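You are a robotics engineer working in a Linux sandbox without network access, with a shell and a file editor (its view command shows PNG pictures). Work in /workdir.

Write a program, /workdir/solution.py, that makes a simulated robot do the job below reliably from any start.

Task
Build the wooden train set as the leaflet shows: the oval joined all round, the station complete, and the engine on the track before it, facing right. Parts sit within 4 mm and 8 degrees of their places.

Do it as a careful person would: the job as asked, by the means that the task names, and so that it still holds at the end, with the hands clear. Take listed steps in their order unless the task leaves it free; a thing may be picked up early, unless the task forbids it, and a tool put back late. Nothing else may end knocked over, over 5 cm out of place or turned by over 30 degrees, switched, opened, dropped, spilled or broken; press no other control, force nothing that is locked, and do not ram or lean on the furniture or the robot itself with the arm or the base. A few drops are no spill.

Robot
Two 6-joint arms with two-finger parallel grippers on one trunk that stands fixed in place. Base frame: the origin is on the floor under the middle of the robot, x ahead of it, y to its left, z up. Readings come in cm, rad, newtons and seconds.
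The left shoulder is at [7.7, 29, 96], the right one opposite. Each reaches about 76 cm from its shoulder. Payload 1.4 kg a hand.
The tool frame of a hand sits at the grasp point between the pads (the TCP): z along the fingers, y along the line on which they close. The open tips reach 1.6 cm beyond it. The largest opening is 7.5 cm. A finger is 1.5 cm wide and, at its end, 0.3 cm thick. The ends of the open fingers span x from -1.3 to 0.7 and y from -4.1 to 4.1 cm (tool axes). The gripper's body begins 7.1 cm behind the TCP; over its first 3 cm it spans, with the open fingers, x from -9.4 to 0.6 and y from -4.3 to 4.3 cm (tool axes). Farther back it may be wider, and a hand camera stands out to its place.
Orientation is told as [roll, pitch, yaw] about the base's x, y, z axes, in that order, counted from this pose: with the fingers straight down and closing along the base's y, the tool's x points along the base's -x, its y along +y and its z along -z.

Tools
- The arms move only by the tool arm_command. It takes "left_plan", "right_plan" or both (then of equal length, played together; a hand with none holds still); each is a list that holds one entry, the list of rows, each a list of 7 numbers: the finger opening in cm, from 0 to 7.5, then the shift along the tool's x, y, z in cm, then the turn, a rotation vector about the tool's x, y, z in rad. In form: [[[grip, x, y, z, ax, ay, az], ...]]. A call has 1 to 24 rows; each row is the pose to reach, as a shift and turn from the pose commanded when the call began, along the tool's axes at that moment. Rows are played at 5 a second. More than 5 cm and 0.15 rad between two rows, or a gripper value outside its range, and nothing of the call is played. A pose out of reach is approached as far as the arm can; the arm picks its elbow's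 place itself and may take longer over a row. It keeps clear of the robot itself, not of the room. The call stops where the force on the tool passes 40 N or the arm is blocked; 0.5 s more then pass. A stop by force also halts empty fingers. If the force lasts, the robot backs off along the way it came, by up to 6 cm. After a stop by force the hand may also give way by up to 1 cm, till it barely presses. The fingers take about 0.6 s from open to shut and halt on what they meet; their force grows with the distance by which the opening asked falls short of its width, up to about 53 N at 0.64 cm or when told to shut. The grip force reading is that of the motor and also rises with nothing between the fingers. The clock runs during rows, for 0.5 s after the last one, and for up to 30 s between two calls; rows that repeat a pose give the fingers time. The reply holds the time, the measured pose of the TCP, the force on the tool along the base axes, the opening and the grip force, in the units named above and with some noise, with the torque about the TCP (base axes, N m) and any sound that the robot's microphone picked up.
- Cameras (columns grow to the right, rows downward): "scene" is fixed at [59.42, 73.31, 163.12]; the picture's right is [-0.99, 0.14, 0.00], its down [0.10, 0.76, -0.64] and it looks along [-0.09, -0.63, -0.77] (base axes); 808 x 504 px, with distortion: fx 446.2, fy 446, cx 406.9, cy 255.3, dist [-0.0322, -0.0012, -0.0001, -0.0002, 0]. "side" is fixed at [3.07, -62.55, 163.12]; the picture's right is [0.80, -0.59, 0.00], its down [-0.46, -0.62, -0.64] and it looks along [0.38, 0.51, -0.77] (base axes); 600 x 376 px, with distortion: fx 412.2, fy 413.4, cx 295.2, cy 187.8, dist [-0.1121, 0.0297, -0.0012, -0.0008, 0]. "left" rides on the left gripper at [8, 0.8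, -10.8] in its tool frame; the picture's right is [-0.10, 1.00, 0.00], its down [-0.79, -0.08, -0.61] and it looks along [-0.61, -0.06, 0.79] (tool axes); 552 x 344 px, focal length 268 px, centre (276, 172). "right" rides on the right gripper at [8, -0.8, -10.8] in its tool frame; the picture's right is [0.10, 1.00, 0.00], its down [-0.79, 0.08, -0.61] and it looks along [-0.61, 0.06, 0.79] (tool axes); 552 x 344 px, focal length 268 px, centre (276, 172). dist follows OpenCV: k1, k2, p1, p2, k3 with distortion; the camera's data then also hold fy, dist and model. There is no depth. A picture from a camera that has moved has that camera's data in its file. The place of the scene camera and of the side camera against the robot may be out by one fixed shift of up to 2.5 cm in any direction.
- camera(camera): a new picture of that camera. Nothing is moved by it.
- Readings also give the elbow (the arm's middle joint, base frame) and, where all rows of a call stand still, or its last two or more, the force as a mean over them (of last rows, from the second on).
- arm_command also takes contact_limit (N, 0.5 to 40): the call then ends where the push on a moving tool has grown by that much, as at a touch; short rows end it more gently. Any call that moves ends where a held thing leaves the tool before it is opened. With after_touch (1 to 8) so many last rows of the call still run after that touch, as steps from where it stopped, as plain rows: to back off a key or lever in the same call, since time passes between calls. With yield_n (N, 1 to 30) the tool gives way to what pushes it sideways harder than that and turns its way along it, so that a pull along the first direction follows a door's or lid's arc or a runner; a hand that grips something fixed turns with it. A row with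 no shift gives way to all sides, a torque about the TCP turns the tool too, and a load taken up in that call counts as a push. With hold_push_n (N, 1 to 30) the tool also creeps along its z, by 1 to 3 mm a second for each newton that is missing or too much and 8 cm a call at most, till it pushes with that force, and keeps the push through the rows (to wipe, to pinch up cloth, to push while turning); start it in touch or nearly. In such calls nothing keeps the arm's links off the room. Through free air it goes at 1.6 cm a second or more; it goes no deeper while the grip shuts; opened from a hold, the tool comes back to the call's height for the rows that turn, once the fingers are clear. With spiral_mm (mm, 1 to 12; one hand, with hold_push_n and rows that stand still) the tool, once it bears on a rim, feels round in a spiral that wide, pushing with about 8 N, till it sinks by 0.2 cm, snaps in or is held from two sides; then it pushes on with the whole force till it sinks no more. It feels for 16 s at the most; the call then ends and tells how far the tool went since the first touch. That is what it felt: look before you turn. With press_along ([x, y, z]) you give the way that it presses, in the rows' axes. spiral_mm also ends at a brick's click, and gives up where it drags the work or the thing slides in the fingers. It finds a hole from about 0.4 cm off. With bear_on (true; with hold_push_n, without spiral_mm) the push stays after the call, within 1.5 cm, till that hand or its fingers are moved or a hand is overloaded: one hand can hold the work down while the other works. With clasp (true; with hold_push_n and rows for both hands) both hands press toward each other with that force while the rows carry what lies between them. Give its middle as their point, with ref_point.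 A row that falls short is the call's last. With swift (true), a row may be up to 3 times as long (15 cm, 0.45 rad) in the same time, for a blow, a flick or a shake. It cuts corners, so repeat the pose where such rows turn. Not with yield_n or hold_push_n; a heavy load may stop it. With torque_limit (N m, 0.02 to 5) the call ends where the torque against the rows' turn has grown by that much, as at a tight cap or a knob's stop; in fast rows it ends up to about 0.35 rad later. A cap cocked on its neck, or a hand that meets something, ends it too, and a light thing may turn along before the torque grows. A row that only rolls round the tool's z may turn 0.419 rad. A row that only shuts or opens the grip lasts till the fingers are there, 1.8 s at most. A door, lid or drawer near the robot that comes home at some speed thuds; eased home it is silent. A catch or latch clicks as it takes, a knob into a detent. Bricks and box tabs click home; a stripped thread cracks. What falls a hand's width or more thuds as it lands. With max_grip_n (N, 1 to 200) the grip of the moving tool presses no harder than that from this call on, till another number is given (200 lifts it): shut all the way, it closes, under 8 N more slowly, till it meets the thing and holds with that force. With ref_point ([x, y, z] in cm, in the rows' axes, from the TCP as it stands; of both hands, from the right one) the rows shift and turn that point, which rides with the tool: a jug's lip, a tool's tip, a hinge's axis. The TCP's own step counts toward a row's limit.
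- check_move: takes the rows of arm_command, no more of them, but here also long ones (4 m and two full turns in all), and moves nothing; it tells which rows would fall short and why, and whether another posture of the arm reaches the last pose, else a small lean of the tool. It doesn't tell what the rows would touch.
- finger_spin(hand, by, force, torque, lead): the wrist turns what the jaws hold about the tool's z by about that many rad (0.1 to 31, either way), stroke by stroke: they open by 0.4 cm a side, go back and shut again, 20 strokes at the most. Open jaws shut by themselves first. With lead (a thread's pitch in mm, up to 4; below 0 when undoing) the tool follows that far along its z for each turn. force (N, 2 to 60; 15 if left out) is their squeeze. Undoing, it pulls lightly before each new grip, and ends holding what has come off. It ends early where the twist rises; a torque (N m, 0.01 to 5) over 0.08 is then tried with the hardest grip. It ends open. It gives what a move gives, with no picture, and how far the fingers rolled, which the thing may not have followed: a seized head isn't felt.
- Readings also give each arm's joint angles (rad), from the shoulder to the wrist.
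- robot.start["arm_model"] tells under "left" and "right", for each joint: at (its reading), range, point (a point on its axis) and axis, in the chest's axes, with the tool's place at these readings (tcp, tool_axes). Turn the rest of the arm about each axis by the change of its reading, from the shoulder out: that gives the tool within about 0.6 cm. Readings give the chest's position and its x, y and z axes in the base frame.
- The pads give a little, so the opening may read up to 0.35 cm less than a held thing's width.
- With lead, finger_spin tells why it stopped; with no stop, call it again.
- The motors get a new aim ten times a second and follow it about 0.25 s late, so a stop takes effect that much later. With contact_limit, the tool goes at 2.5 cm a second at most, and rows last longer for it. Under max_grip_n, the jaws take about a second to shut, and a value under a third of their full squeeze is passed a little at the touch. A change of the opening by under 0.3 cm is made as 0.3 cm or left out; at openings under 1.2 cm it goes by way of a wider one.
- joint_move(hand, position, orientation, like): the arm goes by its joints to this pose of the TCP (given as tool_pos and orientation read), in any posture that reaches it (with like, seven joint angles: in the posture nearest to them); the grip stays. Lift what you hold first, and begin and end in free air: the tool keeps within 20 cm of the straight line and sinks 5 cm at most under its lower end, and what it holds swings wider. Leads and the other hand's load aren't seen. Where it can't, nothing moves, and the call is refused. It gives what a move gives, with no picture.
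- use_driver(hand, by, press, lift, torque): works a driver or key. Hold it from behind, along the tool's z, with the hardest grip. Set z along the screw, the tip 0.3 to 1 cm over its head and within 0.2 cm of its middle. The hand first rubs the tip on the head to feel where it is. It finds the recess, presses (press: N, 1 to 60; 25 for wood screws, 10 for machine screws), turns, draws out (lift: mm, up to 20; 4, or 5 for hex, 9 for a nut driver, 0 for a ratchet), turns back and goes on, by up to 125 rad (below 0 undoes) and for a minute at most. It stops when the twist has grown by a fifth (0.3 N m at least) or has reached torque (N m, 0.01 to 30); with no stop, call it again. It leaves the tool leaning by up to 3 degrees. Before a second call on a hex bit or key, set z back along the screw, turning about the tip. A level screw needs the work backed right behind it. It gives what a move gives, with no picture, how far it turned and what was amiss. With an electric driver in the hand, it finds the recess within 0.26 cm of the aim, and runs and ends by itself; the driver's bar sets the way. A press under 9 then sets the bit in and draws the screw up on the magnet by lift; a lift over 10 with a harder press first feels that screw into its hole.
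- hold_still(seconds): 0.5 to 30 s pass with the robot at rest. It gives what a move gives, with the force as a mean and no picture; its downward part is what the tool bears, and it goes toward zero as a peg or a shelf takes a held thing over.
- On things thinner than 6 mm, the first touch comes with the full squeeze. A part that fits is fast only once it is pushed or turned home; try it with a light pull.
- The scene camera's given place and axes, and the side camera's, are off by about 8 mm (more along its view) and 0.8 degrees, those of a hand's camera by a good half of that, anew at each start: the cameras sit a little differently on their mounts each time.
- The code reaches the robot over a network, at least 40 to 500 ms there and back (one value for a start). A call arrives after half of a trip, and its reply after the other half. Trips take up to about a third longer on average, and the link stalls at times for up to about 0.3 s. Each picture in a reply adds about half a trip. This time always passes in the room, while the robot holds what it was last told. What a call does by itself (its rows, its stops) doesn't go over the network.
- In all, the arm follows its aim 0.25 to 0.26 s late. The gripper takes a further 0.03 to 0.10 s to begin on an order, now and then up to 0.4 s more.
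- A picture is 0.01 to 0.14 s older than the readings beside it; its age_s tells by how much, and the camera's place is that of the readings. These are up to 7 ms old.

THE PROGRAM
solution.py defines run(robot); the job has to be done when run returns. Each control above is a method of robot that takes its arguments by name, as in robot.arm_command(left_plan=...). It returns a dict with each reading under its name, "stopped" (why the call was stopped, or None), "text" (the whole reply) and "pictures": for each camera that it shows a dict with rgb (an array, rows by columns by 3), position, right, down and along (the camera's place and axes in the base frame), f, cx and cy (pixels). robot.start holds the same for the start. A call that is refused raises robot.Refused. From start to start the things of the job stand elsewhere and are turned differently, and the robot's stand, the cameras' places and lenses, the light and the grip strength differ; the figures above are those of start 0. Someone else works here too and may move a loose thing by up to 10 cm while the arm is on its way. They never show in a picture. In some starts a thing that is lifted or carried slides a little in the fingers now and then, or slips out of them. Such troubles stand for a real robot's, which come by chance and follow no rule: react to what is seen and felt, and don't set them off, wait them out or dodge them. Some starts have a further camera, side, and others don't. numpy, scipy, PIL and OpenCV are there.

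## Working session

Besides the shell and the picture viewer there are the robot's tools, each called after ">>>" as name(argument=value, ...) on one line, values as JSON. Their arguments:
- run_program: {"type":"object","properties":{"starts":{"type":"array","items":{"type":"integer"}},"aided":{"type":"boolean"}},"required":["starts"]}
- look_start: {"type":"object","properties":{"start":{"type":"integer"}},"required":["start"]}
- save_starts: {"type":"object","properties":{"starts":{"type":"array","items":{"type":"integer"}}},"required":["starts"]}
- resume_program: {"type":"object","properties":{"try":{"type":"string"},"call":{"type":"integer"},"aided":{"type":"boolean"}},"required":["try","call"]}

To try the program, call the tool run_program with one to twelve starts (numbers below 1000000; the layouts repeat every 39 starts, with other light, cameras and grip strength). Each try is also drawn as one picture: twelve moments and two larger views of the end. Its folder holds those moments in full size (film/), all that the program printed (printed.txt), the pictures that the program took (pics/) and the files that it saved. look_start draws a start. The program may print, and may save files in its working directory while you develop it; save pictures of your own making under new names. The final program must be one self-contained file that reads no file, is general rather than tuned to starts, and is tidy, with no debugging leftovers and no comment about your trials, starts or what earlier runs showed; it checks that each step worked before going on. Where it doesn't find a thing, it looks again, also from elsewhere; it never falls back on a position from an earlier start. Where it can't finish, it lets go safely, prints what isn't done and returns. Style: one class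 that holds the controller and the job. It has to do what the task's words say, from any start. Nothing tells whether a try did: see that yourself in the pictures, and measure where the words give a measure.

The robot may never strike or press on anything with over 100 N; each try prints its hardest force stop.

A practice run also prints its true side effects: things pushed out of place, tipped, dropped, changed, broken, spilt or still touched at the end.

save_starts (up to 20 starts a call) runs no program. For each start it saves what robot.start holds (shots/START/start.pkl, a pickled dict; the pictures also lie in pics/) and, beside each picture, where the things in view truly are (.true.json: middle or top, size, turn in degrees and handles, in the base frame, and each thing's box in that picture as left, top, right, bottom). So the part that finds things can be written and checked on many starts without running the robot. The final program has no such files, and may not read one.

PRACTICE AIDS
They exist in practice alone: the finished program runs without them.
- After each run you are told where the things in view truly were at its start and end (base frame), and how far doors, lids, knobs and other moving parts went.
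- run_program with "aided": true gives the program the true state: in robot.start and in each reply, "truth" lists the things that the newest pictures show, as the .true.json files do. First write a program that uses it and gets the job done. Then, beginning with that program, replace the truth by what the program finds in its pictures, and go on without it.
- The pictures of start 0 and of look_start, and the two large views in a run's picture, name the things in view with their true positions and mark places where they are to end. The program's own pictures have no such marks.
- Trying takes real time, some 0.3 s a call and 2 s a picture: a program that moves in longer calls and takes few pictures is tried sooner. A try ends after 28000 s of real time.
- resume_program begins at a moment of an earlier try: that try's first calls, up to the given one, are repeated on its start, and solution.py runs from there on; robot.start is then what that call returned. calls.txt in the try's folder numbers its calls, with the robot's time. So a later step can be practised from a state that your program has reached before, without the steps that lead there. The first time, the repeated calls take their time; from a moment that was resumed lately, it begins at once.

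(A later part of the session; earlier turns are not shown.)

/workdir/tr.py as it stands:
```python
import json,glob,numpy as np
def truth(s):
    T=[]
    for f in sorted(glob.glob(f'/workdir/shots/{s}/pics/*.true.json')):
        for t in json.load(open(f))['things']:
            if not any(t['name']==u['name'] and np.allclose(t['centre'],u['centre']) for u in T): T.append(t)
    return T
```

```bash
cd /workdir; cat > kin.py <<'E'
import numpy as np, pickle
from scipy.spatial.transform import Rotation as Rot
R0=np.diag([-1.,1,-1])
def toR(o): return Rot.from_euler('xyz',o).as_matrix()@R0
def toO(R): return Rot.from_matrix(R@R0.T).as_euler('xyz')
def fk(m,q,all=False):
    R=np.eye(3);t=np.zeros(3);pts=[];ax=[]
    for i in range(7):
        a=np.array(m['axis'][i]);p=np.array(m['point'][i])
        pts.append(R@p+t);ax.append(R@a)
        if np.linalg.norm(a)<.5: continue
        Ri=Rot.from_rotvec(a/np.linalg.norm(a)*(q[i]-m['at'][i])).as_matrix()
        t=t+R@(p-Ri@p);R=R@Ri
    P=R@np.array(m['tcp'])+t+[0,0,96]; A=R@np.array(m['tool_axes']).T
    if all: return P,A,np.array(pts)+[0,0,96],np.array(ax)
    return P,A
if __name__=='__main__':
    np.set_printoptions(precision=3,suppress=True)
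    d=pickle.load(open('shots/0/start.pkl','rb'))
    for h in ('left','right'):
        m=d['arm_model'][h]
        print(fk(m,[0,0,0,np.pi/2,np.pi/2,np.pi/2,0],True))
        print(fk(m,[0,0,0,0,0,np.pi/2,0],True))
    m=d['arm_model']['left']
    P,A=fk(m,[0.499, 1.019, 0.0, 0.518, 1.068, 1.84, 0.419]);print(P,toO(A))
E
python3 kin.py
```

```text
(array([ 28.104,  29.998, 104.366]), array([[-1.,  0.,  0.],
       [ 0.,  1.,  0.],
       [-0.,  0., -1.]]), array([[  6.   ,  30.   ,  91.91 ],
       [  8.002,  29.997,  96.   ],
       [  8.002,  29.997,  96.   ],
       [  7.998,  29.992, 122.397],
       [ 32.498,  29.992, 128.402],
       [ 36.453,  30.   , 120.997],
       [ 32.5  ,  29.998, 117.472]]), array([[ 0.,  0., -1.],
       [ 0.,  1.,  0.],
       [ 0.,  0.,  0.],
       [ 0.,  1.,  0.],
       [ 0.,  1.,  0.],
       [ 1., -0.,  0.],
       [-0., -0.,  1.]]))
(array([  6.387,  29.999, 170.932]), array([[ 1.,  0., -0.],
       [-0.,  1.,  0.],
       [ 0., -0.,  1.]]), array([[  6.   ,  30.   ,  91.91 ],
       [  8.002,  29.997,  96.   ],
       [  8.002,  29.997,  96.   ],
       [  7.998,  29.992, 122.397],
       [  1.993,  29.994, 146.897],
       [ -1.962,  30.003, 154.302],
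       [  1.991,  30.   , 157.827]]), array([[ 0.,  0., -1.],
       [ 0.,  1.,  0.],
       [ 0.,  0.,  0.],
       [ 0.,  1.,  0.],
       [ 0.,  1., -0.],
       [-1.,  0., -0.],
       [ 0., -0., -1.]]))
(array([ 28.098, -29.998, 104.369]), array([[-1.,  0.,  0.],
       [ 0.,  1.,  0.],
       [-0.,  0., -1.]]), array([[  6.   , -30.   ,  91.91 ],
       [  8.006, -30.   ,  96.   ],
       [  8.006, -30.   ,  96.   ],
       [  7.996, -29.999, 122.402],
       [ 32.495, -29.994, 128.405],
       [ 36.451, -29.999, 121.   ],
       [ 32.498, -30.006, 117.474]]), array([[ 0.,  0.,  1.],
       [ 0.,  1.,  0.],
       [ 0.,  0.,  0.],
       [ 0.,  1., -0.],
       [ 0.,  1., -0.],
       [-1., -0., -0.],
       [ 0.,  0., -1.]]))
(array([  6.39 , -29.996, 170.936]), array([[ 1.,  0., -0.],
       [-0.,  1.,  0.],
       [ 0., -0.,  1.]]), array([[  6.   , -30.   ,  91.91 ],
       [  8.006, -30.   ,  96.   ],
       [  8.006, -30.   ,  96.   ],
       [  7.996, -29.999, 122.402],
       [  1.993, -29.993, 146.901],
       [ -1.963, -29.997, 154.305],
       [  1.989, -30.004, 157.832]]), array([[ 0.,  0.,  1.],
       [ 0.,  1.,  0.],
       [ 0.,  0.,  0.],
       [ 0.,  1., -0.],
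       [ 0.,  1., -0.],
       [ 1., -0.,  0.],
       [-0.,  0.,  1.]]))
[57.811  4.83  94.067] [ 0.001 -0.595 -0.006]
```

```bash
cd /workdir; python3 -c "
from tr import *
for s in range(39):
    T=truth(s)
    out=[]
    for t in T:
        x,y,_=t['centre']; dl=np.hypot(x-6,y-30);dr=np.hypot(x-6,y+30); d=min(dl,dr)
        if d>56 or d<20: out.append('%s(%.0f,%.0f) %.0f'%(t['name'].split()[-1] if 'track' not in t['name'] else t['name'][:4],x,y,d))
    print(s,out)
"
cat > solution.py <<'E'
import numpy as np, pickle, time, os, sys
from scipy.spatial.transform import Rotation as Rot
R0=np.diag([-1.,1,-1])
def toR(o): return Rot.from_euler('xyz',o).as_matrix()@R0
def toO(R): return Rot.from_matrix(R@R0.T).as_euler('xyz')
def run(robot):
    log=[]
    def jm(h,p,o):
        try:
            t=time.time()
            r=robot.joint_move(hand=h,position=list(p),orientation=list(o))
            print(p,o,'->',r[h+'_tool_pos'],r[h+'_orientation'],r['time_s'],r['stopped'],time.time()-t)
        except robot.Refused as e:
            print('refused',p,o,e); return
        t=time.time()
        c=robot.camera(camera=h); r['pictures']=c['pictures']; r['truth']=c['truth']; log.append(r); print('cam',time.time()-t)
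    t=time.time()
    r=robot.arm_command(left_plan=[[[7.5,0,0,-1,0,0,0]]]); print(r['text'],list(r['pictures']),time.time()-t)
    t=time.time()
    r=robot.arm_command(right_plan=[[[7.5,0,0,-1,0,0,0]]*24]); print(list(r['pictures']),time.time()-t)
    t=time.time()
    r=robot.check_move(left_plan=[[[7.5,-50,0,-1,0,0,0]]]); print(r['text'],time.time()-t)
    t=time.time()
    r=robot.hold_still(seconds=0.5); print(r['text'],time.time()-t)
    jm('left',[66,20,96],[0,-0.7,0])
    jm('left',[70,20,92],[0,-0.8,0])
    jm('left',[68,10,90],[0,-0.9,-0.2])
    jm('left',[68,10,86],[0,-0.9,-0.2])
    jm('left',[50,20,100],[0,0,0])
    jm('left',[40,6,85],[0,0.3,0])
    jm('left',[40,6,82],[0,0.0,0])
    jm('left',[42,12,82],[0,0.0,-1.5])
    jm('left',[42,-2,82],[0,0.0,0.9])
    jm('left',[42,25,90],[0,0.0,0])
    jm('left',[32,25.7,80],[0,0.5,0])
    jm('left',[32,25.7,78],[0,0,0])
    jm('left',[39,35,90],[0,0,0])
    jm('left',[39,43,83],[0,0,0])
    jm('left',[39,43,83],[0,0,1.8])
    jm('left',[37,43,83],[0,0,-1.3])
    jm('left',[52,47,82],[0,0,0])
    jm('left',[50,47,81],[0,0,1.5])
    pickle.dump(log,open('log.pkl','wb'))
E
```

```text
0 ['curv(66,-26) 60', 'post(61,-7) 60', 'post(63,-47) 59', 'tree(80,45) 76', 'tree(64,-1) 65']
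1 ['post(55,3) 56', 'signal(71,-23) 66', 'tree(67,-32) 61']
2 []
3 ['tree(68,-27) 62']
4 ['curv(63,39) 58', 'curv(21,36) 16']
5 ['curv(18,-23) 14', 'stra(21,-33) 15']
6 ['curv(71,40) 66', 'tree(73,-48) 69']
7 ['curv(67,36) 61', 'post(24,-36) 19']
8 ['curv(26,33) 20', 'post(23,-24) 18', 'tree(63,-20) 57']
9 []
10 ['curv(65,-13) 62', 'curv(23,35) 18']
11 ['curv(59,-8) 57', 'post(61,9) 59', 'signal(68,-18) 63']
12 ['curv(59,-4) 59', 'curv(61,44) 56', 'post(65,-38) 59', 'tree(61,-14) 57']
13 ['curv(76,-12) 72', 'curv(64,21) 58', 'signal(66,-27) 60', 'tree(65,56) 65', 'tree(64,-34) 59']
14 []
15 ['curv(25,-25) 19', 'curv(24,33) 18', 'tree(66,-37) 60']
16 ['curv(74,-32) 68', 'curv(64,40) 59', 'signal(67,-24) 61', 'tree(73,-41) 68']
17 ['curv(65,-16) 60', 'curv(63,32) 57', 'post(63,10) 61', 'signal(64,-22) 58', 'tree(62,49) 59', 'tree(70,-32) 64']
18 []
19 ['curv(69,-24) 63', 'post(62,-42) 57']
20 ['curv(61,2) 62', 'curv(62,40) 57', 'signal(63,-28) 57']
21 ['curv(25,33) 19', 'post(64,-7) 63', 'tree(56,-3) 57']
22 ['curv(66,-13) 63', 'curv(61,44) 56', 'post(74,-15) 69', 'tree(63,-45) 59']
23 ['curv(62,35) 57']
24 ['post(60,-6) 59', 'signal(62,-32) 56', 'tree(72,-32) 66']
25 ['curv(65,26) 59', 'post(67,-36) 62', 'tree(63,-56) 63']
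26 ['curv(66,24) 60', 'post(67,-40) 62', 'tree(66,3) 66', 'tree(65,-51) 63']
27 ['curv(68,-13) 64', 'curv(64,48) 61', 'post(24,-31) 18', 'tree(71,47) 67']
28 ['post(59,6) 58', 'post(67,-32) 61', 'tree(66,-24) 60']
29 ['signal(66,-40) 61']
30 ['curv(65,31) 59', 'curv(24,36) 19']
31 ['stra(26,-32) 20', 'curv(19,41) 17']
32 ['curv(22,-23) 18', 'post(57,-6) 56']
33 ['curv(64,38) 59', 'post(56,-2) 57']
34 ['curv(62,-9) 59', 'curv(63,30) 57', 'post(70,-45) 65', 'post(63,-30) 57', 'signal(72,-27) 67', 'tree(68,41) 62']
35 ['tree(68,-30) 62']
36 ['stra(22,-31) 16', 'curv(23,38) 19']
37 ['curv(60,-10) 57', 'curv(67,34) 62', 'post(62,-3) 62']
38 ['post(68,-35) 62']
```

>>> run_program(starts=[0], aided=true)

```text
start 0: the program ran to its end; ended at 29 s after 37 calls; force stops 0; side effects: none; picture: runs/005_start0/film.png
truly, at the start (base frame, cm): toy station middle [43.5, 6.0, 74.9], turned -87.0 degrees; curved track middle [66.3, -25.6, 74.6], turned -13.0 degrees; curved track middle [52.5, -20.3, 74.6], turned 123.0 degrees; curved track middle [42.2, -23.0, 74.6], turned -105.0 degrees; curved track middle [32.0, -18.5, 74.6], turned -75.0 degrees; straight track middle [39.8, -35.7, 74.6], turned -25.0 degrees; curved track middle [61.3, 23.5, 74.6], turned 136.0 degrees; curved track middle [48.9, 22.3, 74.6], turned -140.0 degrees; curved track middle [51.6, 35.6, 74.6], turned 107.0 degrees; curved track middle [31.8, 25.7, 74.6], turned -96.0 degrees; toy engine middle [39.5, 43.1, 76.6], turned 15.0 degrees; roof post middle [61.4, -6.8, 77.0], turned -131.0 degrees; roof post middle [62.7, -47.3, 77.0], turned 2.0 degrees; toy signal middle [50.8, -31.1, 77.5], turned -53.0 degrees; toy tree middle [80.4, 44.9, 77.3], turned -61.0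 degrees; toy tree middle [64.5, -0.6, 77.3], turned -82.0 degrees
truly, at the end (base frame, cm): toy station middle [43.5, 6.0, 74.9], turned -87.0 degrees; curved track middle [66.3, -25.6, 74.6], turned -13.0 degrees; curved track middle [52.5, -20.3, 74.6], turned 123.0 degrees; curved track middle [42.2, -23.0, 74.6], turned -105.0 degrees; curved track middle [32.0, -18.5, 74.6], turned -75.0 degrees; straight track middle [39.8, -35.7, 74.6], turned -25.0 degrees; curved track middle [61.3, 23.5, 74.6], turned 136.0 degrees; curved track middle [48.9, 22.3, 74.6], turned -140.0 degrees; curved track middle [51.6, 35.6, 74.6], turned 107.0 degrees; curved track middle [31.8, 25.7, 74.6], turned -96.0 degrees; toy engine middle [39.5, 43.1, 76.6], turned 15.0 degrees; roof post middle [61.4, -6.8, 77.0], turned -131.0 degrees; roof post middle [62.7, -47.3, 77.0], turned 2.0 degrees; toy signal middle [50.8, -31.1, 77.5], turned -53.0 degrees; toy tree middle [80.4, 44.9, 77.3], turned -61.0 degrees; toy tree middle [64.5, -0.6, 77.3], turned -82.0 degrees
.47]
right_orientation: [-0.016, 0.0, -0.005]
right_wrist_force: [-0.9, -0.2, -0.7]
right_mean force: [0.24, 0.22, -0.65]
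right_moment: [-0.03, -0.04, -0.01]
right_width: 7.5
right_grip_force: 0.1
right_joint angles: [-0.604, 0.084, 0.0, 1.799, 1.25, 1.585, -0.599]
right_elbow: [9.49, -32.4, 122.31]
chest position: [-0.0, -0.0, 96.02]
chest axes: [[1.0, 0.0, 0.0], [0.0, 1.0, 0.0], [0.0, 0.0, 1.0]] 0.5544619560241699
[66, 20, 96] [0, -0.7, 0] -> [66.08, 19.86, 96.82] [-0.01, -0.719, 0.007] 8.9 None 0.8130393028259277
cam 0.4473457336425781
[70, 20, 92] [0, -0.8, 0] -> [69.95, 19.64, 92.21] [-0.01, -0.805, 0.002] 9.9 None 0.5393586158752441
cam 0.41826939582824707
[68, 10, 90] [0, -0.9, -0.2] -> [67.8, 9.95, 89.27] [-0.002, -0.88, -0.197] 11.2 None 0.633643627166748
cam 0.41408705711364746
[68, 10, 86] [0, -0.9, -0.2] -> [68.12, 9.85, 86.68] [-0.007, -0.913, -0.192] 12.2 None 0.6170282363891602
cam 0.37694454193115234
refused [50, 20, 100] [0, 0, 0] it found no way there; nothing moved
refused [40, 6, 85] [0, 0.3, 0] it found no way there; nothing moved
[40, 6, 82] [0, 0.0, 0] -> [39.68, 5.88, 81.77] [0.009, 0.012, -0.012] 13.7 None 0.6029403209686279
cam 0.4270625114440918
[42, 12, 82] [0, 0.0, -1.5] -> [41.94, 11.92, 81.83] [-0.002, 0.002, -1.496] 15.2 None 0.7466113567352295
cam 0.4173579216003418
[42, -2, 82] [0, 0.0, 0.9] -> [42.13, -1.97, 82.17] [-0.002, 0.0, 0.902] 17.0 None 0.9835219383239746
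cam 0.6707305908203125
[42, 25, 90] [0, 0.0, 0] -> [42.18, 25.11, 89.75] [0.009, 0.002, 0.002] 18.4 None 0.7541322708129883
cam 0.4270901679992676
[32, 25.7, 80] [0, 0.5, 0] -> [31.89, 25.75, 79.61] [0.004, 0.506, 0.0] 19.6 None 0.6664371490478516
cam 0.47551536560058594
[32, 25.7, 78] [0, 0, 0] -> [32.12, 25.7, 77.92] [0.0, 0.0, -0.004] 20.9 None 0.6949234008789062
cam 0.42813825607299805
[39, 35, 90] [0, 0, 0] -> [38.79, 34.97, 89.72] [0.002, 0.009, 0.0] 22.3 None 0.6871147155761719
cam 0.6502225399017334
[39, 43, 83] [0, 0, 0] -> [39.03, 43.09, 83.09] [0.007, -0.002, 0.003] 23.4 None 0.5510208606719971
cam 0.3941948413848877
[39, 43, 83] [0, 0, 1.8] -> [38.95, 42.93, 82.82] [0.009, 0.001, 1.794] 24.9 None 0.8332993984222412
cam 0.44272375106811523
[37, 43, 83] [0, 0, -1.3] -> [36.9, 43.14, 82.85] [-0.009, 0.0, -1.295] 26.9 None 1.080111026763916
cam 0.4923429489135742
refused [52, 47, 82] [0, 0, 0] it found no way there; nothing moved
[50, 47, 81] [0, 0, 1.5] -> [50.08, 46.87, 81.17] [-0.007, -0.004, 1.498] 28.9 None 0.9819686412811279
cam 0.8258233070373535
```

```bash
cd /workdir; grep -v "^left_\|^right_\|^chest" runs/005_start0/printed.txt | head -20; grep -n "\[\]\|scene" runs/005_start0/printed.txt; python3 -c "
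import pickle,cv2,numpy as np
L=pickle.load(open('runs/005_start0/log.pkl','rb'))
ims=[cv2.resize(r['pictures']['left']['rgb'][::-1,::-1][60:,60:500],None,fx=2.2,fy=2.2,interpolation=cv2.INTER_CUBIC) for r in L]
cv2.imwrite('v/a.png',np.vstack([np.hstack(ims[i:i+2]) for i in range(0,4,2)])[:,:,::-1])
ims=[r['pictures']['left']['rgb'][::-1,::-1] for r in L[4:]]
ims+=[ims[-1]*0]*(12-len(ims))
cv2.imwrite('v/b.png',np.vstack([np.hstack(ims[i:i+3]) for i in range(0,12,3)])[:,:,::-1])
"
```

```text
time_s: 0.8
left joints allow a turn about the tool's z of: [2.618, -1.571]
[] 2.678661823272705
left hand would fall short: row 1 (row 1: joint 4 at its end (1 is at the shoulder); short by 48.9 cm and 0.0 rad; no clear posture reaches the last pose from here) 0.44881582260131836
time_s: 7.4
[66, 20, 96] [0, -0.7, 0] -> [66.08, 19.86, 96.82] [-0.01, -0.719, 0.007] 8.9 None 0.8130393028259277
cam 0.4473457336425781
[70, 20, 92] [0, -0.8, 0] -> [69.95, 19.64, 92.21] [-0.01, -0.805, 0.002] 9.9 None 0.5393586158752441
cam 0.41826939582824707
[68, 10, 90] [0, -0.9, -0.2] -> [67.8, 9.95, 89.27] [-0.002, -0.88, -0.197] 11.2 None 0.633643627166748
cam 0.41408705711364746
[68, 10, 86] [0, -0.9, -0.2] -> [68.12, 9.85, 86.68] [-0.007, -0.913, -0.192] 12.2 None 0.6170282363891602
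cam 0.37694454193115234
refused [50, 20, 100] [0, 0, 0] it found no way there; nothing moved
refused [40, 6, 85] [0, 0.3, 0] it found no way there; nothing moved
[40, 6, 82] [0, 0.0, 0] -> [39.68, 5.88, 81.77] [0.009, 0.012, -0.012] 13.7 None 0.6029403209686279
cam 0.4270625114440918
[42, 12, 82] [0, 0.0, -1.5] -> [41.94, 11.92, 81.83] [-0.002, 0.002, -1.496] 15.2 None 0.7466113567352295
cam 0.4173579216003418
[42, -2, 82] [0, 0.0, 0.9] -> [42.13, -1.97, 82.17] [-0.002, 0.0, 0.902] 17.0 None 0.9835219383239746
20:chest axes: [[1.0, 0.0, 0.0], [0.0, 1.0, 0.0], [0.0, 0.0, 1.0]] [] 0.5079138278961182
21:[] 2.678661823272705
```

View /workdir/v/a.png

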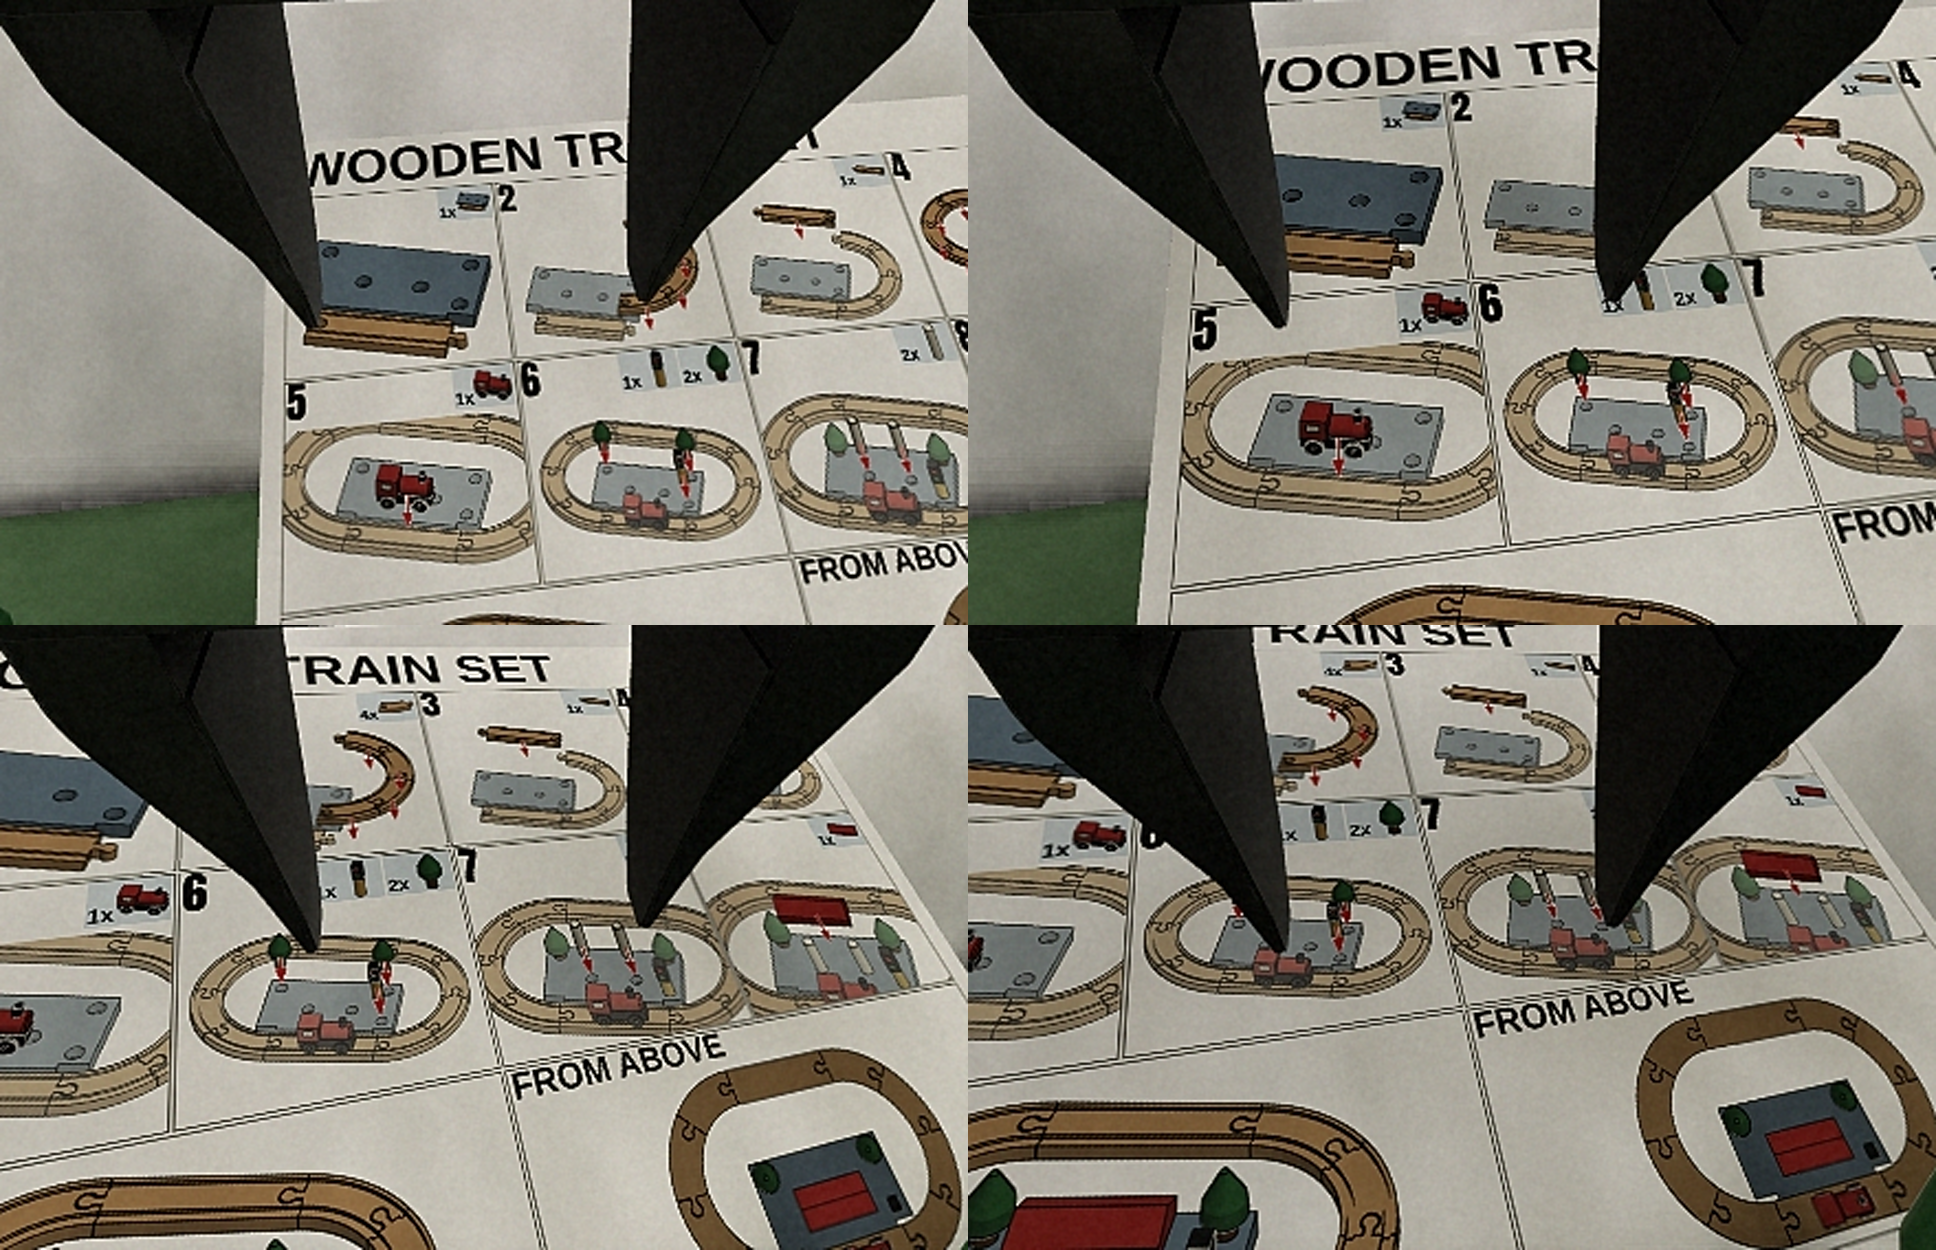

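View /workdir/v/b.png

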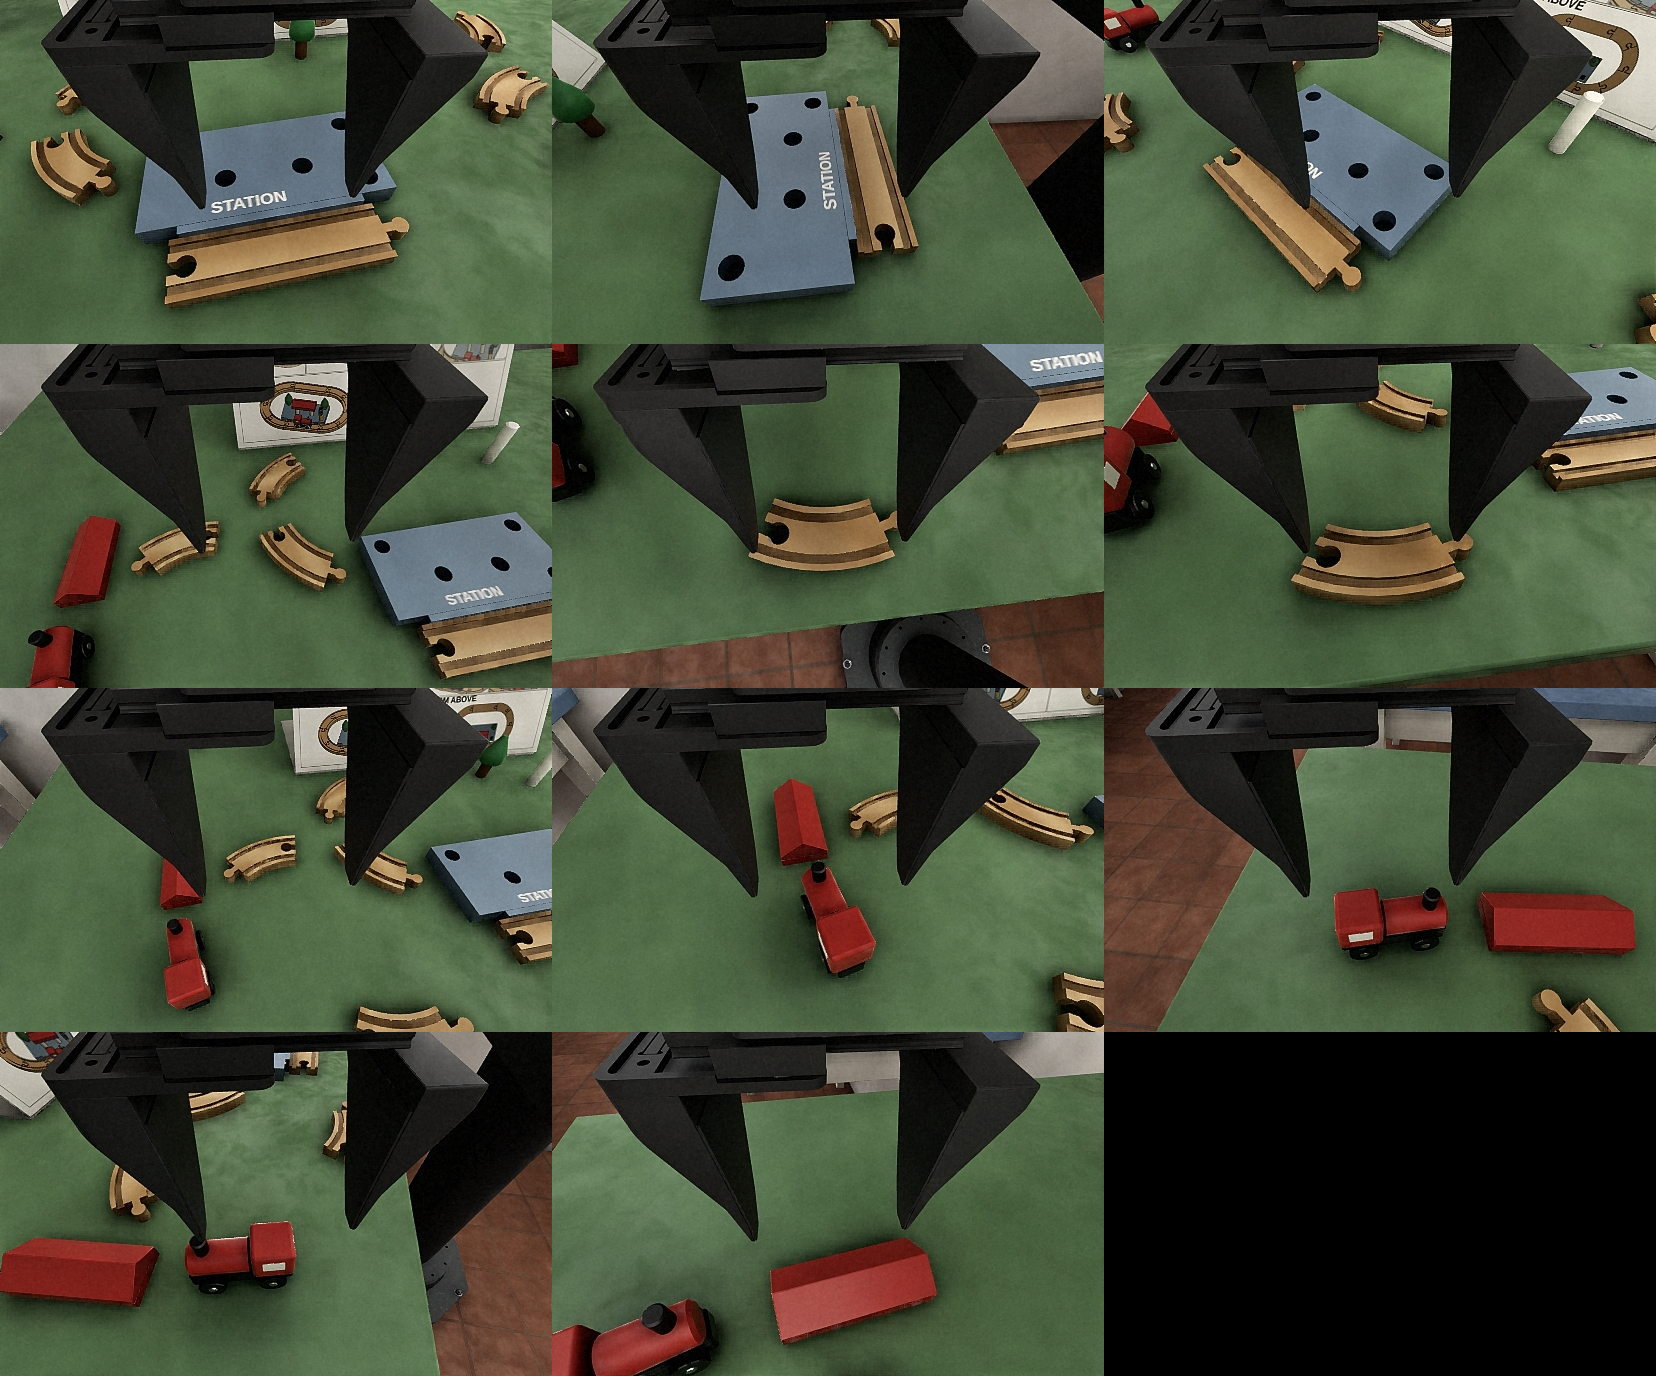

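```bash
cd /workdir; cat > solution.py <<'E'
import numpy as np, pickle, time, os, sys
from scipy.spatial.transform import Rotation as Rot
R0=np.diag([-1.,1,-1])
def run(robot):
    log=[]
    def jm(h,p,o):
        try:
            r=robot.joint_move(hand=h,position=list(p),orientation=list(o))
        except robot.Refused as e:
            print('refused',p,o,e); return
        c=robot.camera(camera=h); r['pictures']=c['pictures']; r['truth']=c['truth']; r['hand']=h; r['cmd']=(p,o); log.append(r)
    def look(h,target,dist,yaw,pitch):
        R=Rot.from_euler('xyz',[0,pitch,yaw]).as_matrix()@R0
        d=np.array([-0.61,0,0.79])+0.25*np.array([0.79,0,0.61]); d/=np.linalg.norm(d)
        p=np.array(target)-R@(np.array([8,0,-10.8])+dist*d)
        if p[2]<78.3: print('low',p); return
        jm(h,np.round(p,2).tolist(),[0,pitch,yaw])
    h='left'
    jm(h,[36,20,88],[0,0,0])
    look(h,[31.8,25.7,75.2],15.5,0,0.1)
    look(h,[31.8,25.7,75.2],15.5,1.5,0.1)
    look(h,[31.8,25.7,75.2],15.5,-1.5,0.1)
    look(h,[31.8,25.7,75.2],17,0,0.4)
    jm(h,[36,20,88],[0,0,0])
    look(h,[38.5,12,75.2],16,0,0.1)
    look(h,[38.5,12,75.2],16,-1.5,0.1)
    look(h,[38.5,0,75.2],16,0,0.1)
    look(h,[38.5,0,75.2],16,0.9,0.1)
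    look(h,[43.5,6,75.2],22,0,0.)
    look(h,[43.5,6,75.2],22,0.9,0.)
    look(h,[43.5,6,75.2],22,-1.9,0.)
    look(h,[43.5,6,75.2],26,0,0.)
    jm(h,[36,35,90],[0,0,0])
    for yaw in (0,1.83,-1.3):
        look(h,[39.5,43.1,76.5],19,yaw,-0.1)
    jm(h,[36,35,90],[0,0,0])
    jm(h,[44,52,84],[0,-0.6,-1.3])
    jm(h,[40,45,82],[0,-0.7,1.83]) if False else None
    jm(h,[36,40,92],[0,0,0])
    h='right'
    jm(h,[40,-30,90],[0,0,0])
    jm(h,[46,-31,84],[0,-0.4,0])
    jm(h,[47,-31,81],[0,-0.6,0])
    jm(h,[44,-31,88],[0,-0.3,0])
    jm(h,[50,-36,84],[0,-0.5,1.2])
    jm(h,[54,-10,88],[0,-0.5,0.6])
    jm(h,[58,-6,84],[0,-0.7,0.6])
    jm(h,[44,-31,88],[0,-0.3,0])
    look(h,[39.8,-35.7,75.2],20,1.1,0.)
    look(h,[39.8,-35.7,75.2],20,-0.4,0.)
    pickle.dump(log,open('log.pkl','wb'))
E
```

```text
(no output)
```

>>> run_program(starts=[0], aided=true)

```text
start 0: the program ran to its end; ended at 44 s after 62 calls; force stops 0; side effects: none; picture: runs/006_start0/film.png
truly, at the start (base frame, cm): toy station middle [43.5, 6.0, 74.9], turned -87.0 degrees; curved track middle [66.3, -25.6, 74.6], turned -13.0 degrees; curved track middle [52.5, -20.3, 74.6], turned 123.0 degrees; curved track middle [42.2, -23.0, 74.6], turned -105.0 degrees; curved track middle [32.0, -18.5, 74.6], turned -75.0 degrees; straight track middle [39.8, -35.7, 74.6], turned -25.0 degrees; curved track middle [61.3, 23.5, 74.6], turned 136.0 degrees; curved track middle [48.9, 22.3, 74.6], turned -140.0 degrees; curved track middle [51.6, 35.6, 74.6], turned 107.0 degrees; curved track middle [31.8, 25.7, 74.6], turned -96.0 degrees; toy engine middle [39.5, 43.1, 76.6], turned 15.0 degrees; roof post middle [61.4, -6.8, 77.0], turned -131.0 degrees; roof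 post middle [62.7, -47.3, 77.0], turned 2.0 degrees; toy signal middle [50.8, -31.1, 77.5], turned -53.0 degrees; toy tree middle [80.4, 44.9, 77.3], turned -61.0 degrees; toy tree middle [64.5, -0.6, 77.3], turned -82.0 degrees
truly, at the end (base frame, cm): toy station middle [43.5, 6.0, 74.9], turned -87.0 degrees; curved track middle [66.3, -25.6, 74.6], turned -13.0 degrees; curved track middle [52.5, -20.3, 74.6], turned 123.0 degrees; curved track middle [42.2, -23.0, 74.6], turned -105.0 degrees; curved track middle [32.0, -18.5, 74.6], turned -75.0 degrees; straight track middle [39.8, -35.7, 74.6], turned -25.0 degrees; curved track middle [61.3, 23.5, 74.6], turned 136.0 degrees; curved track middle [48.9, 22.3, 74.6], turned -140.0 degrees; curved track middle [51.6, 35.6, 74.6], turned 107.0 degrees; curved track middle [31.8, 25.7, 74.6], turned -96.0 degrees; toy engine middle [39.5, 43.1, 76.6], turned 15.0 degrees; roof post middle [61.4, -6.8, 77.0], turned -131.0 degrees; roof post middle [62.7, -47.3, 77.0], turned 2.0 degrees; toy signal middle [50.8, -31.1, 77.5], turned -53.0 degrees; toy tree middle [80.4, 44.9, 77.3], turned -61.0 degrees; toy tree middle [64.5, -0.6, 77.3], turned -82.0 degrees
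```

```bash
cd /workdir; cat > mont.py <<'E'
import cv2,numpy as np
def mont(ims,n,path='v/a.png',s=1,label=True):
    out=[]
    for i,im in enumerate(ims):
        im=np.ascontiguousarray(im)
        if s!=1: im=cv2.resize(im,None,fx=s,fy=s,interpolation=cv2.INTER_CUBIC if s>1 else cv2.INTER_AREA)
        else: im=im.copy()
        if label: cv2.putText(im,str(i if label is True else label[i]),(3,18),0,0.6,(255,255,0),2)
        out.append(im)
    while len(out)%n: out.append(out[0]*0)
    cv2.imwrite('/workdir/'+path,np.vstack([np.hstack(out[i:i+n]) for i in range(0,len(out),n)])[:,:,::-1])
E
python3 -c "
import pickle
from mont import *
L=pickle.load(open('runs/006_start0/log.pkl','rb'))
mont([r['pictures'][r['hand']]['rgb'][::-1,::-1] for r in L],5,s=0.7)
"
```

```text
(no output)
```

View /workdir/v/a.png

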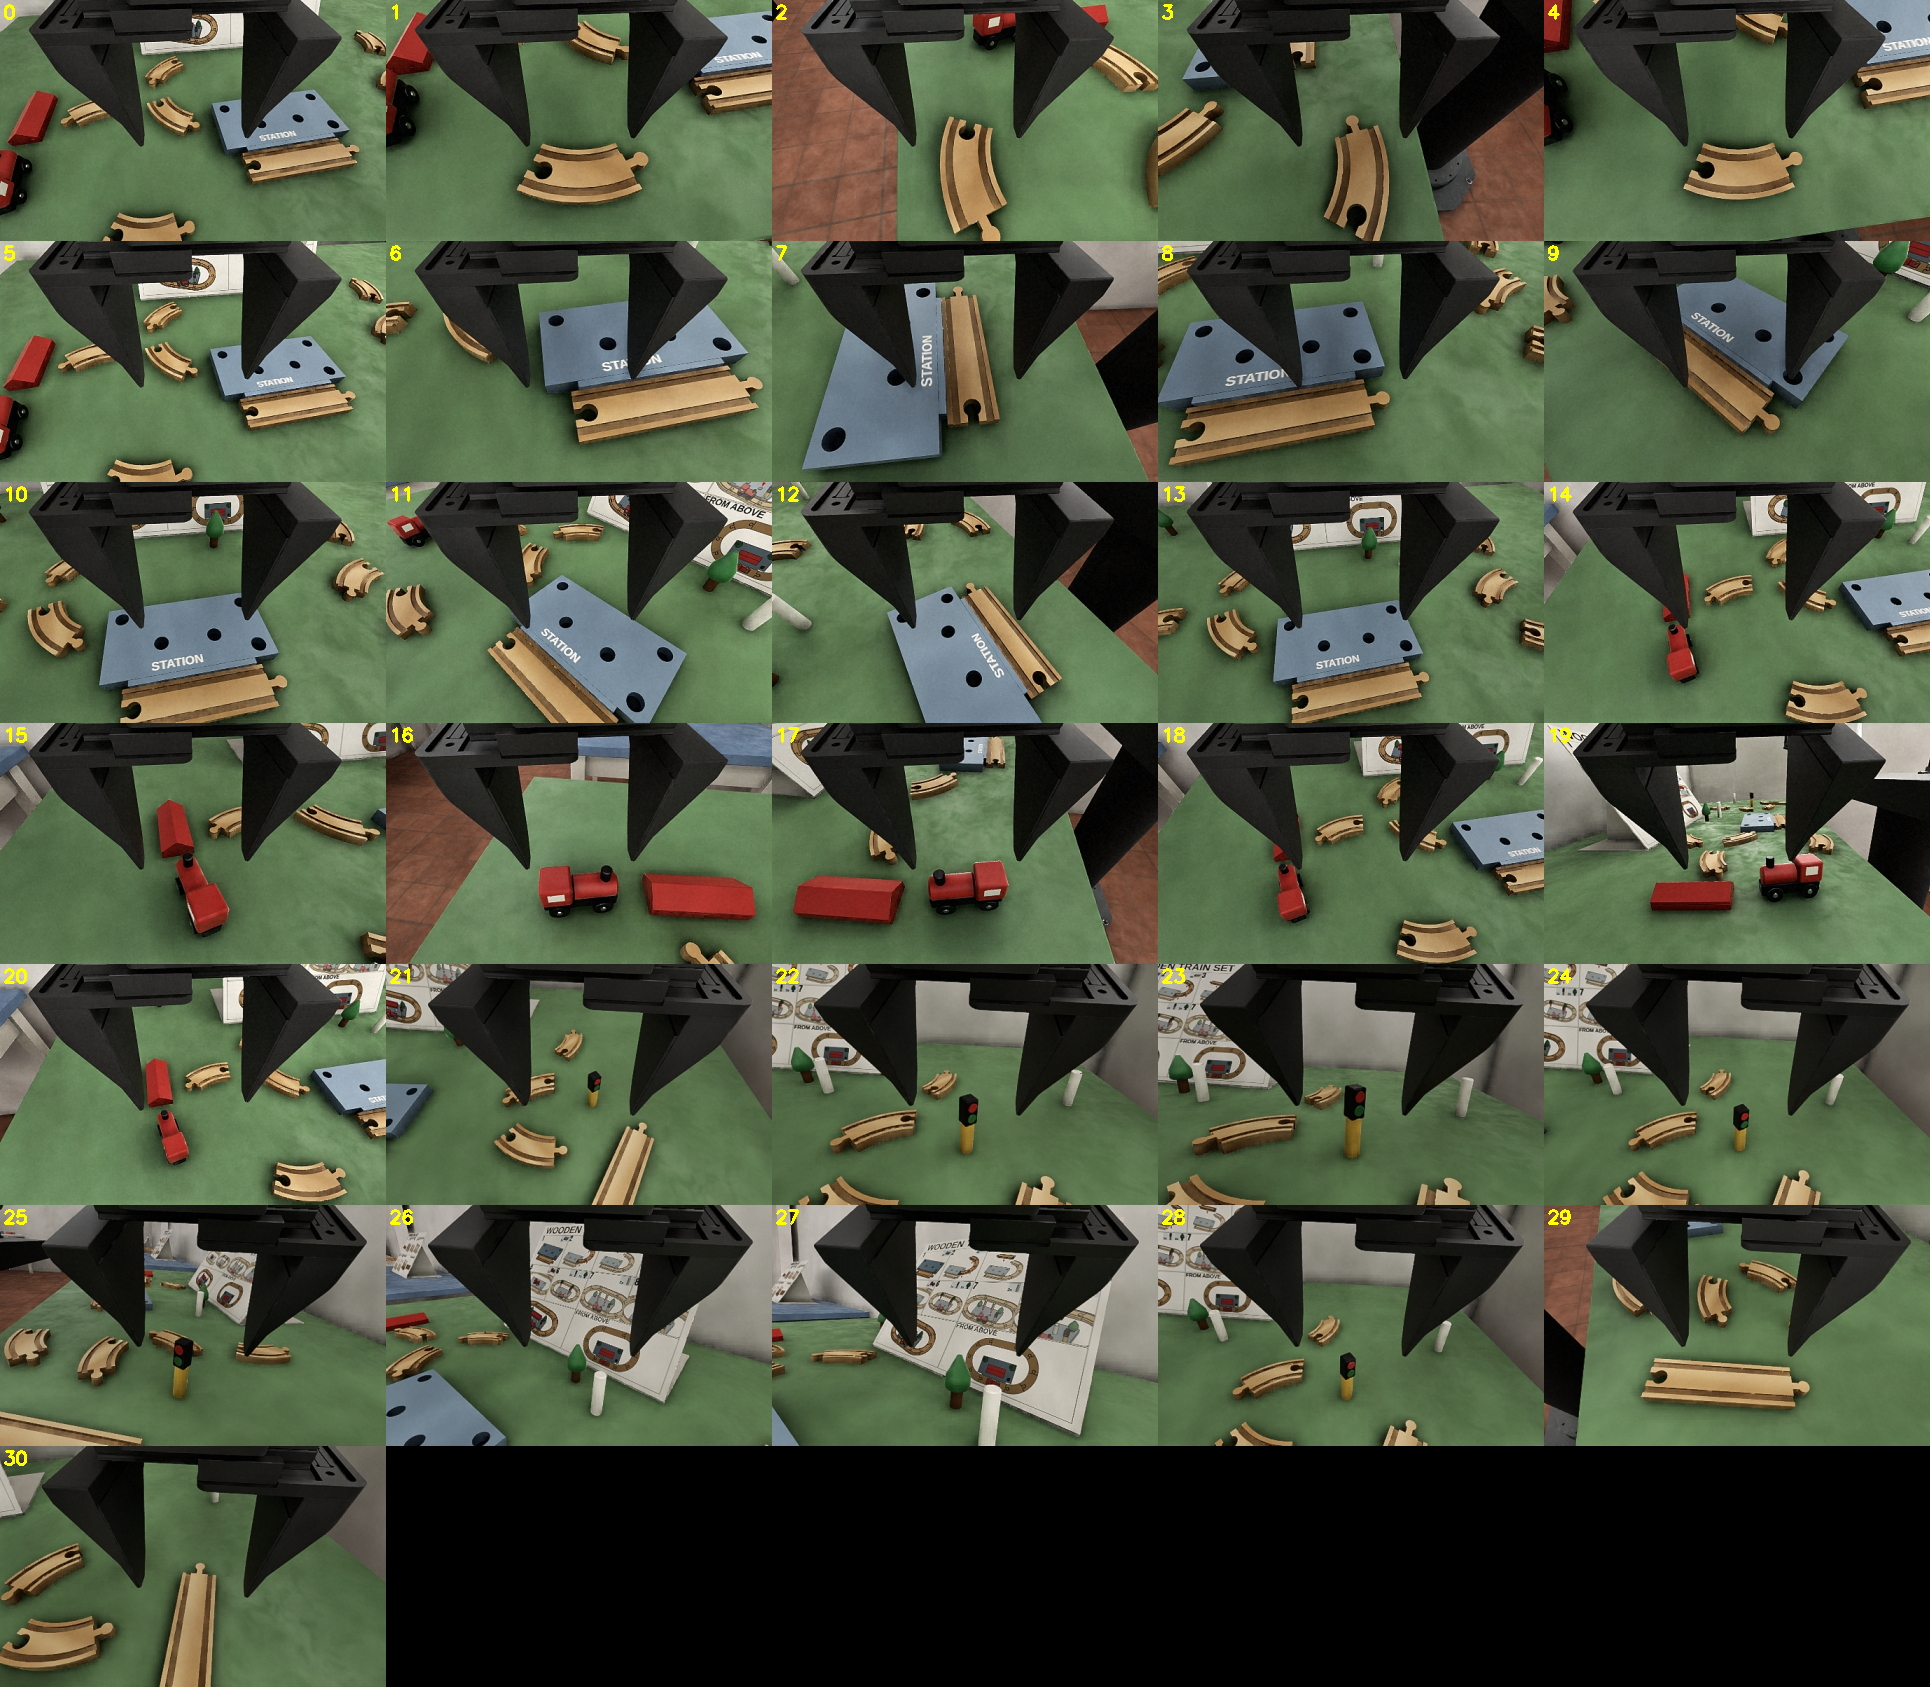

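```bash
cd /workdir; cat > rect.py <<'E'
import cv2,numpy as np
def camT(p): 
    R=np.array([p['right'],p['down'],p['along']]); u,_,v=np.linalg.svd(R); return u@v,np.array(p['position'])
def rectify(p,c,yaw,z,w,h,res,cam=None):
    R,t=cam or camT(p)
    xs,ys=np.meshgrid((np.arange(int(w/res))+.5)*res-w/2,h/2-(np.arange(int(h/res))+.5)*res)
    P=np.stack([c[0]+np.cos(yaw)*xs-np.sin(yaw)*ys,c[1]+np.sin(yaw)*xs+np.cos(yaw)*ys,xs*0+z],-1)
    q=(P-t)@R.T
    u=q[...,0]/q[...,2]*p['f']+p['cx']-.5; v=q[...,1]/q[...,2]*p['f']+p['cy']-.5
    return cv2.remap(p['rgb'],u.astype('f4'),v.astype('f4'),cv2.INTER_CUBIC)
def grid(im,res):
    im=im.copy();h,w=im.shape[:2]
    for i in range(-30,31):
        for j in range(-30,31):
            cv2.circle(im,(int(w/2+i/res),int(h/2+j/res)),2 if i and j else 3,(0,255,255) if i and j else (255,0,0),-1)
    return im
E
python3 -c "
import pickle
from mont import *;from rect import *
L=pickle.load(open('runs/006_start0/log.pkl','rb'))
P=[r['pictures'][r['hand']] for r in L]
mont([grid(rectify(P[i],(31.8,25.7),np.radians(-96),75.2,15,9,.016),.016) for i in (1,2,3,4)],2)
mont([grid(rectify(P[i],(43.5,6),np.radians(-87),75.8,23,17,.025),.025) for i in (10,11,7,12)],2,'v/b.png')
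"
```

```text
(no output)
```

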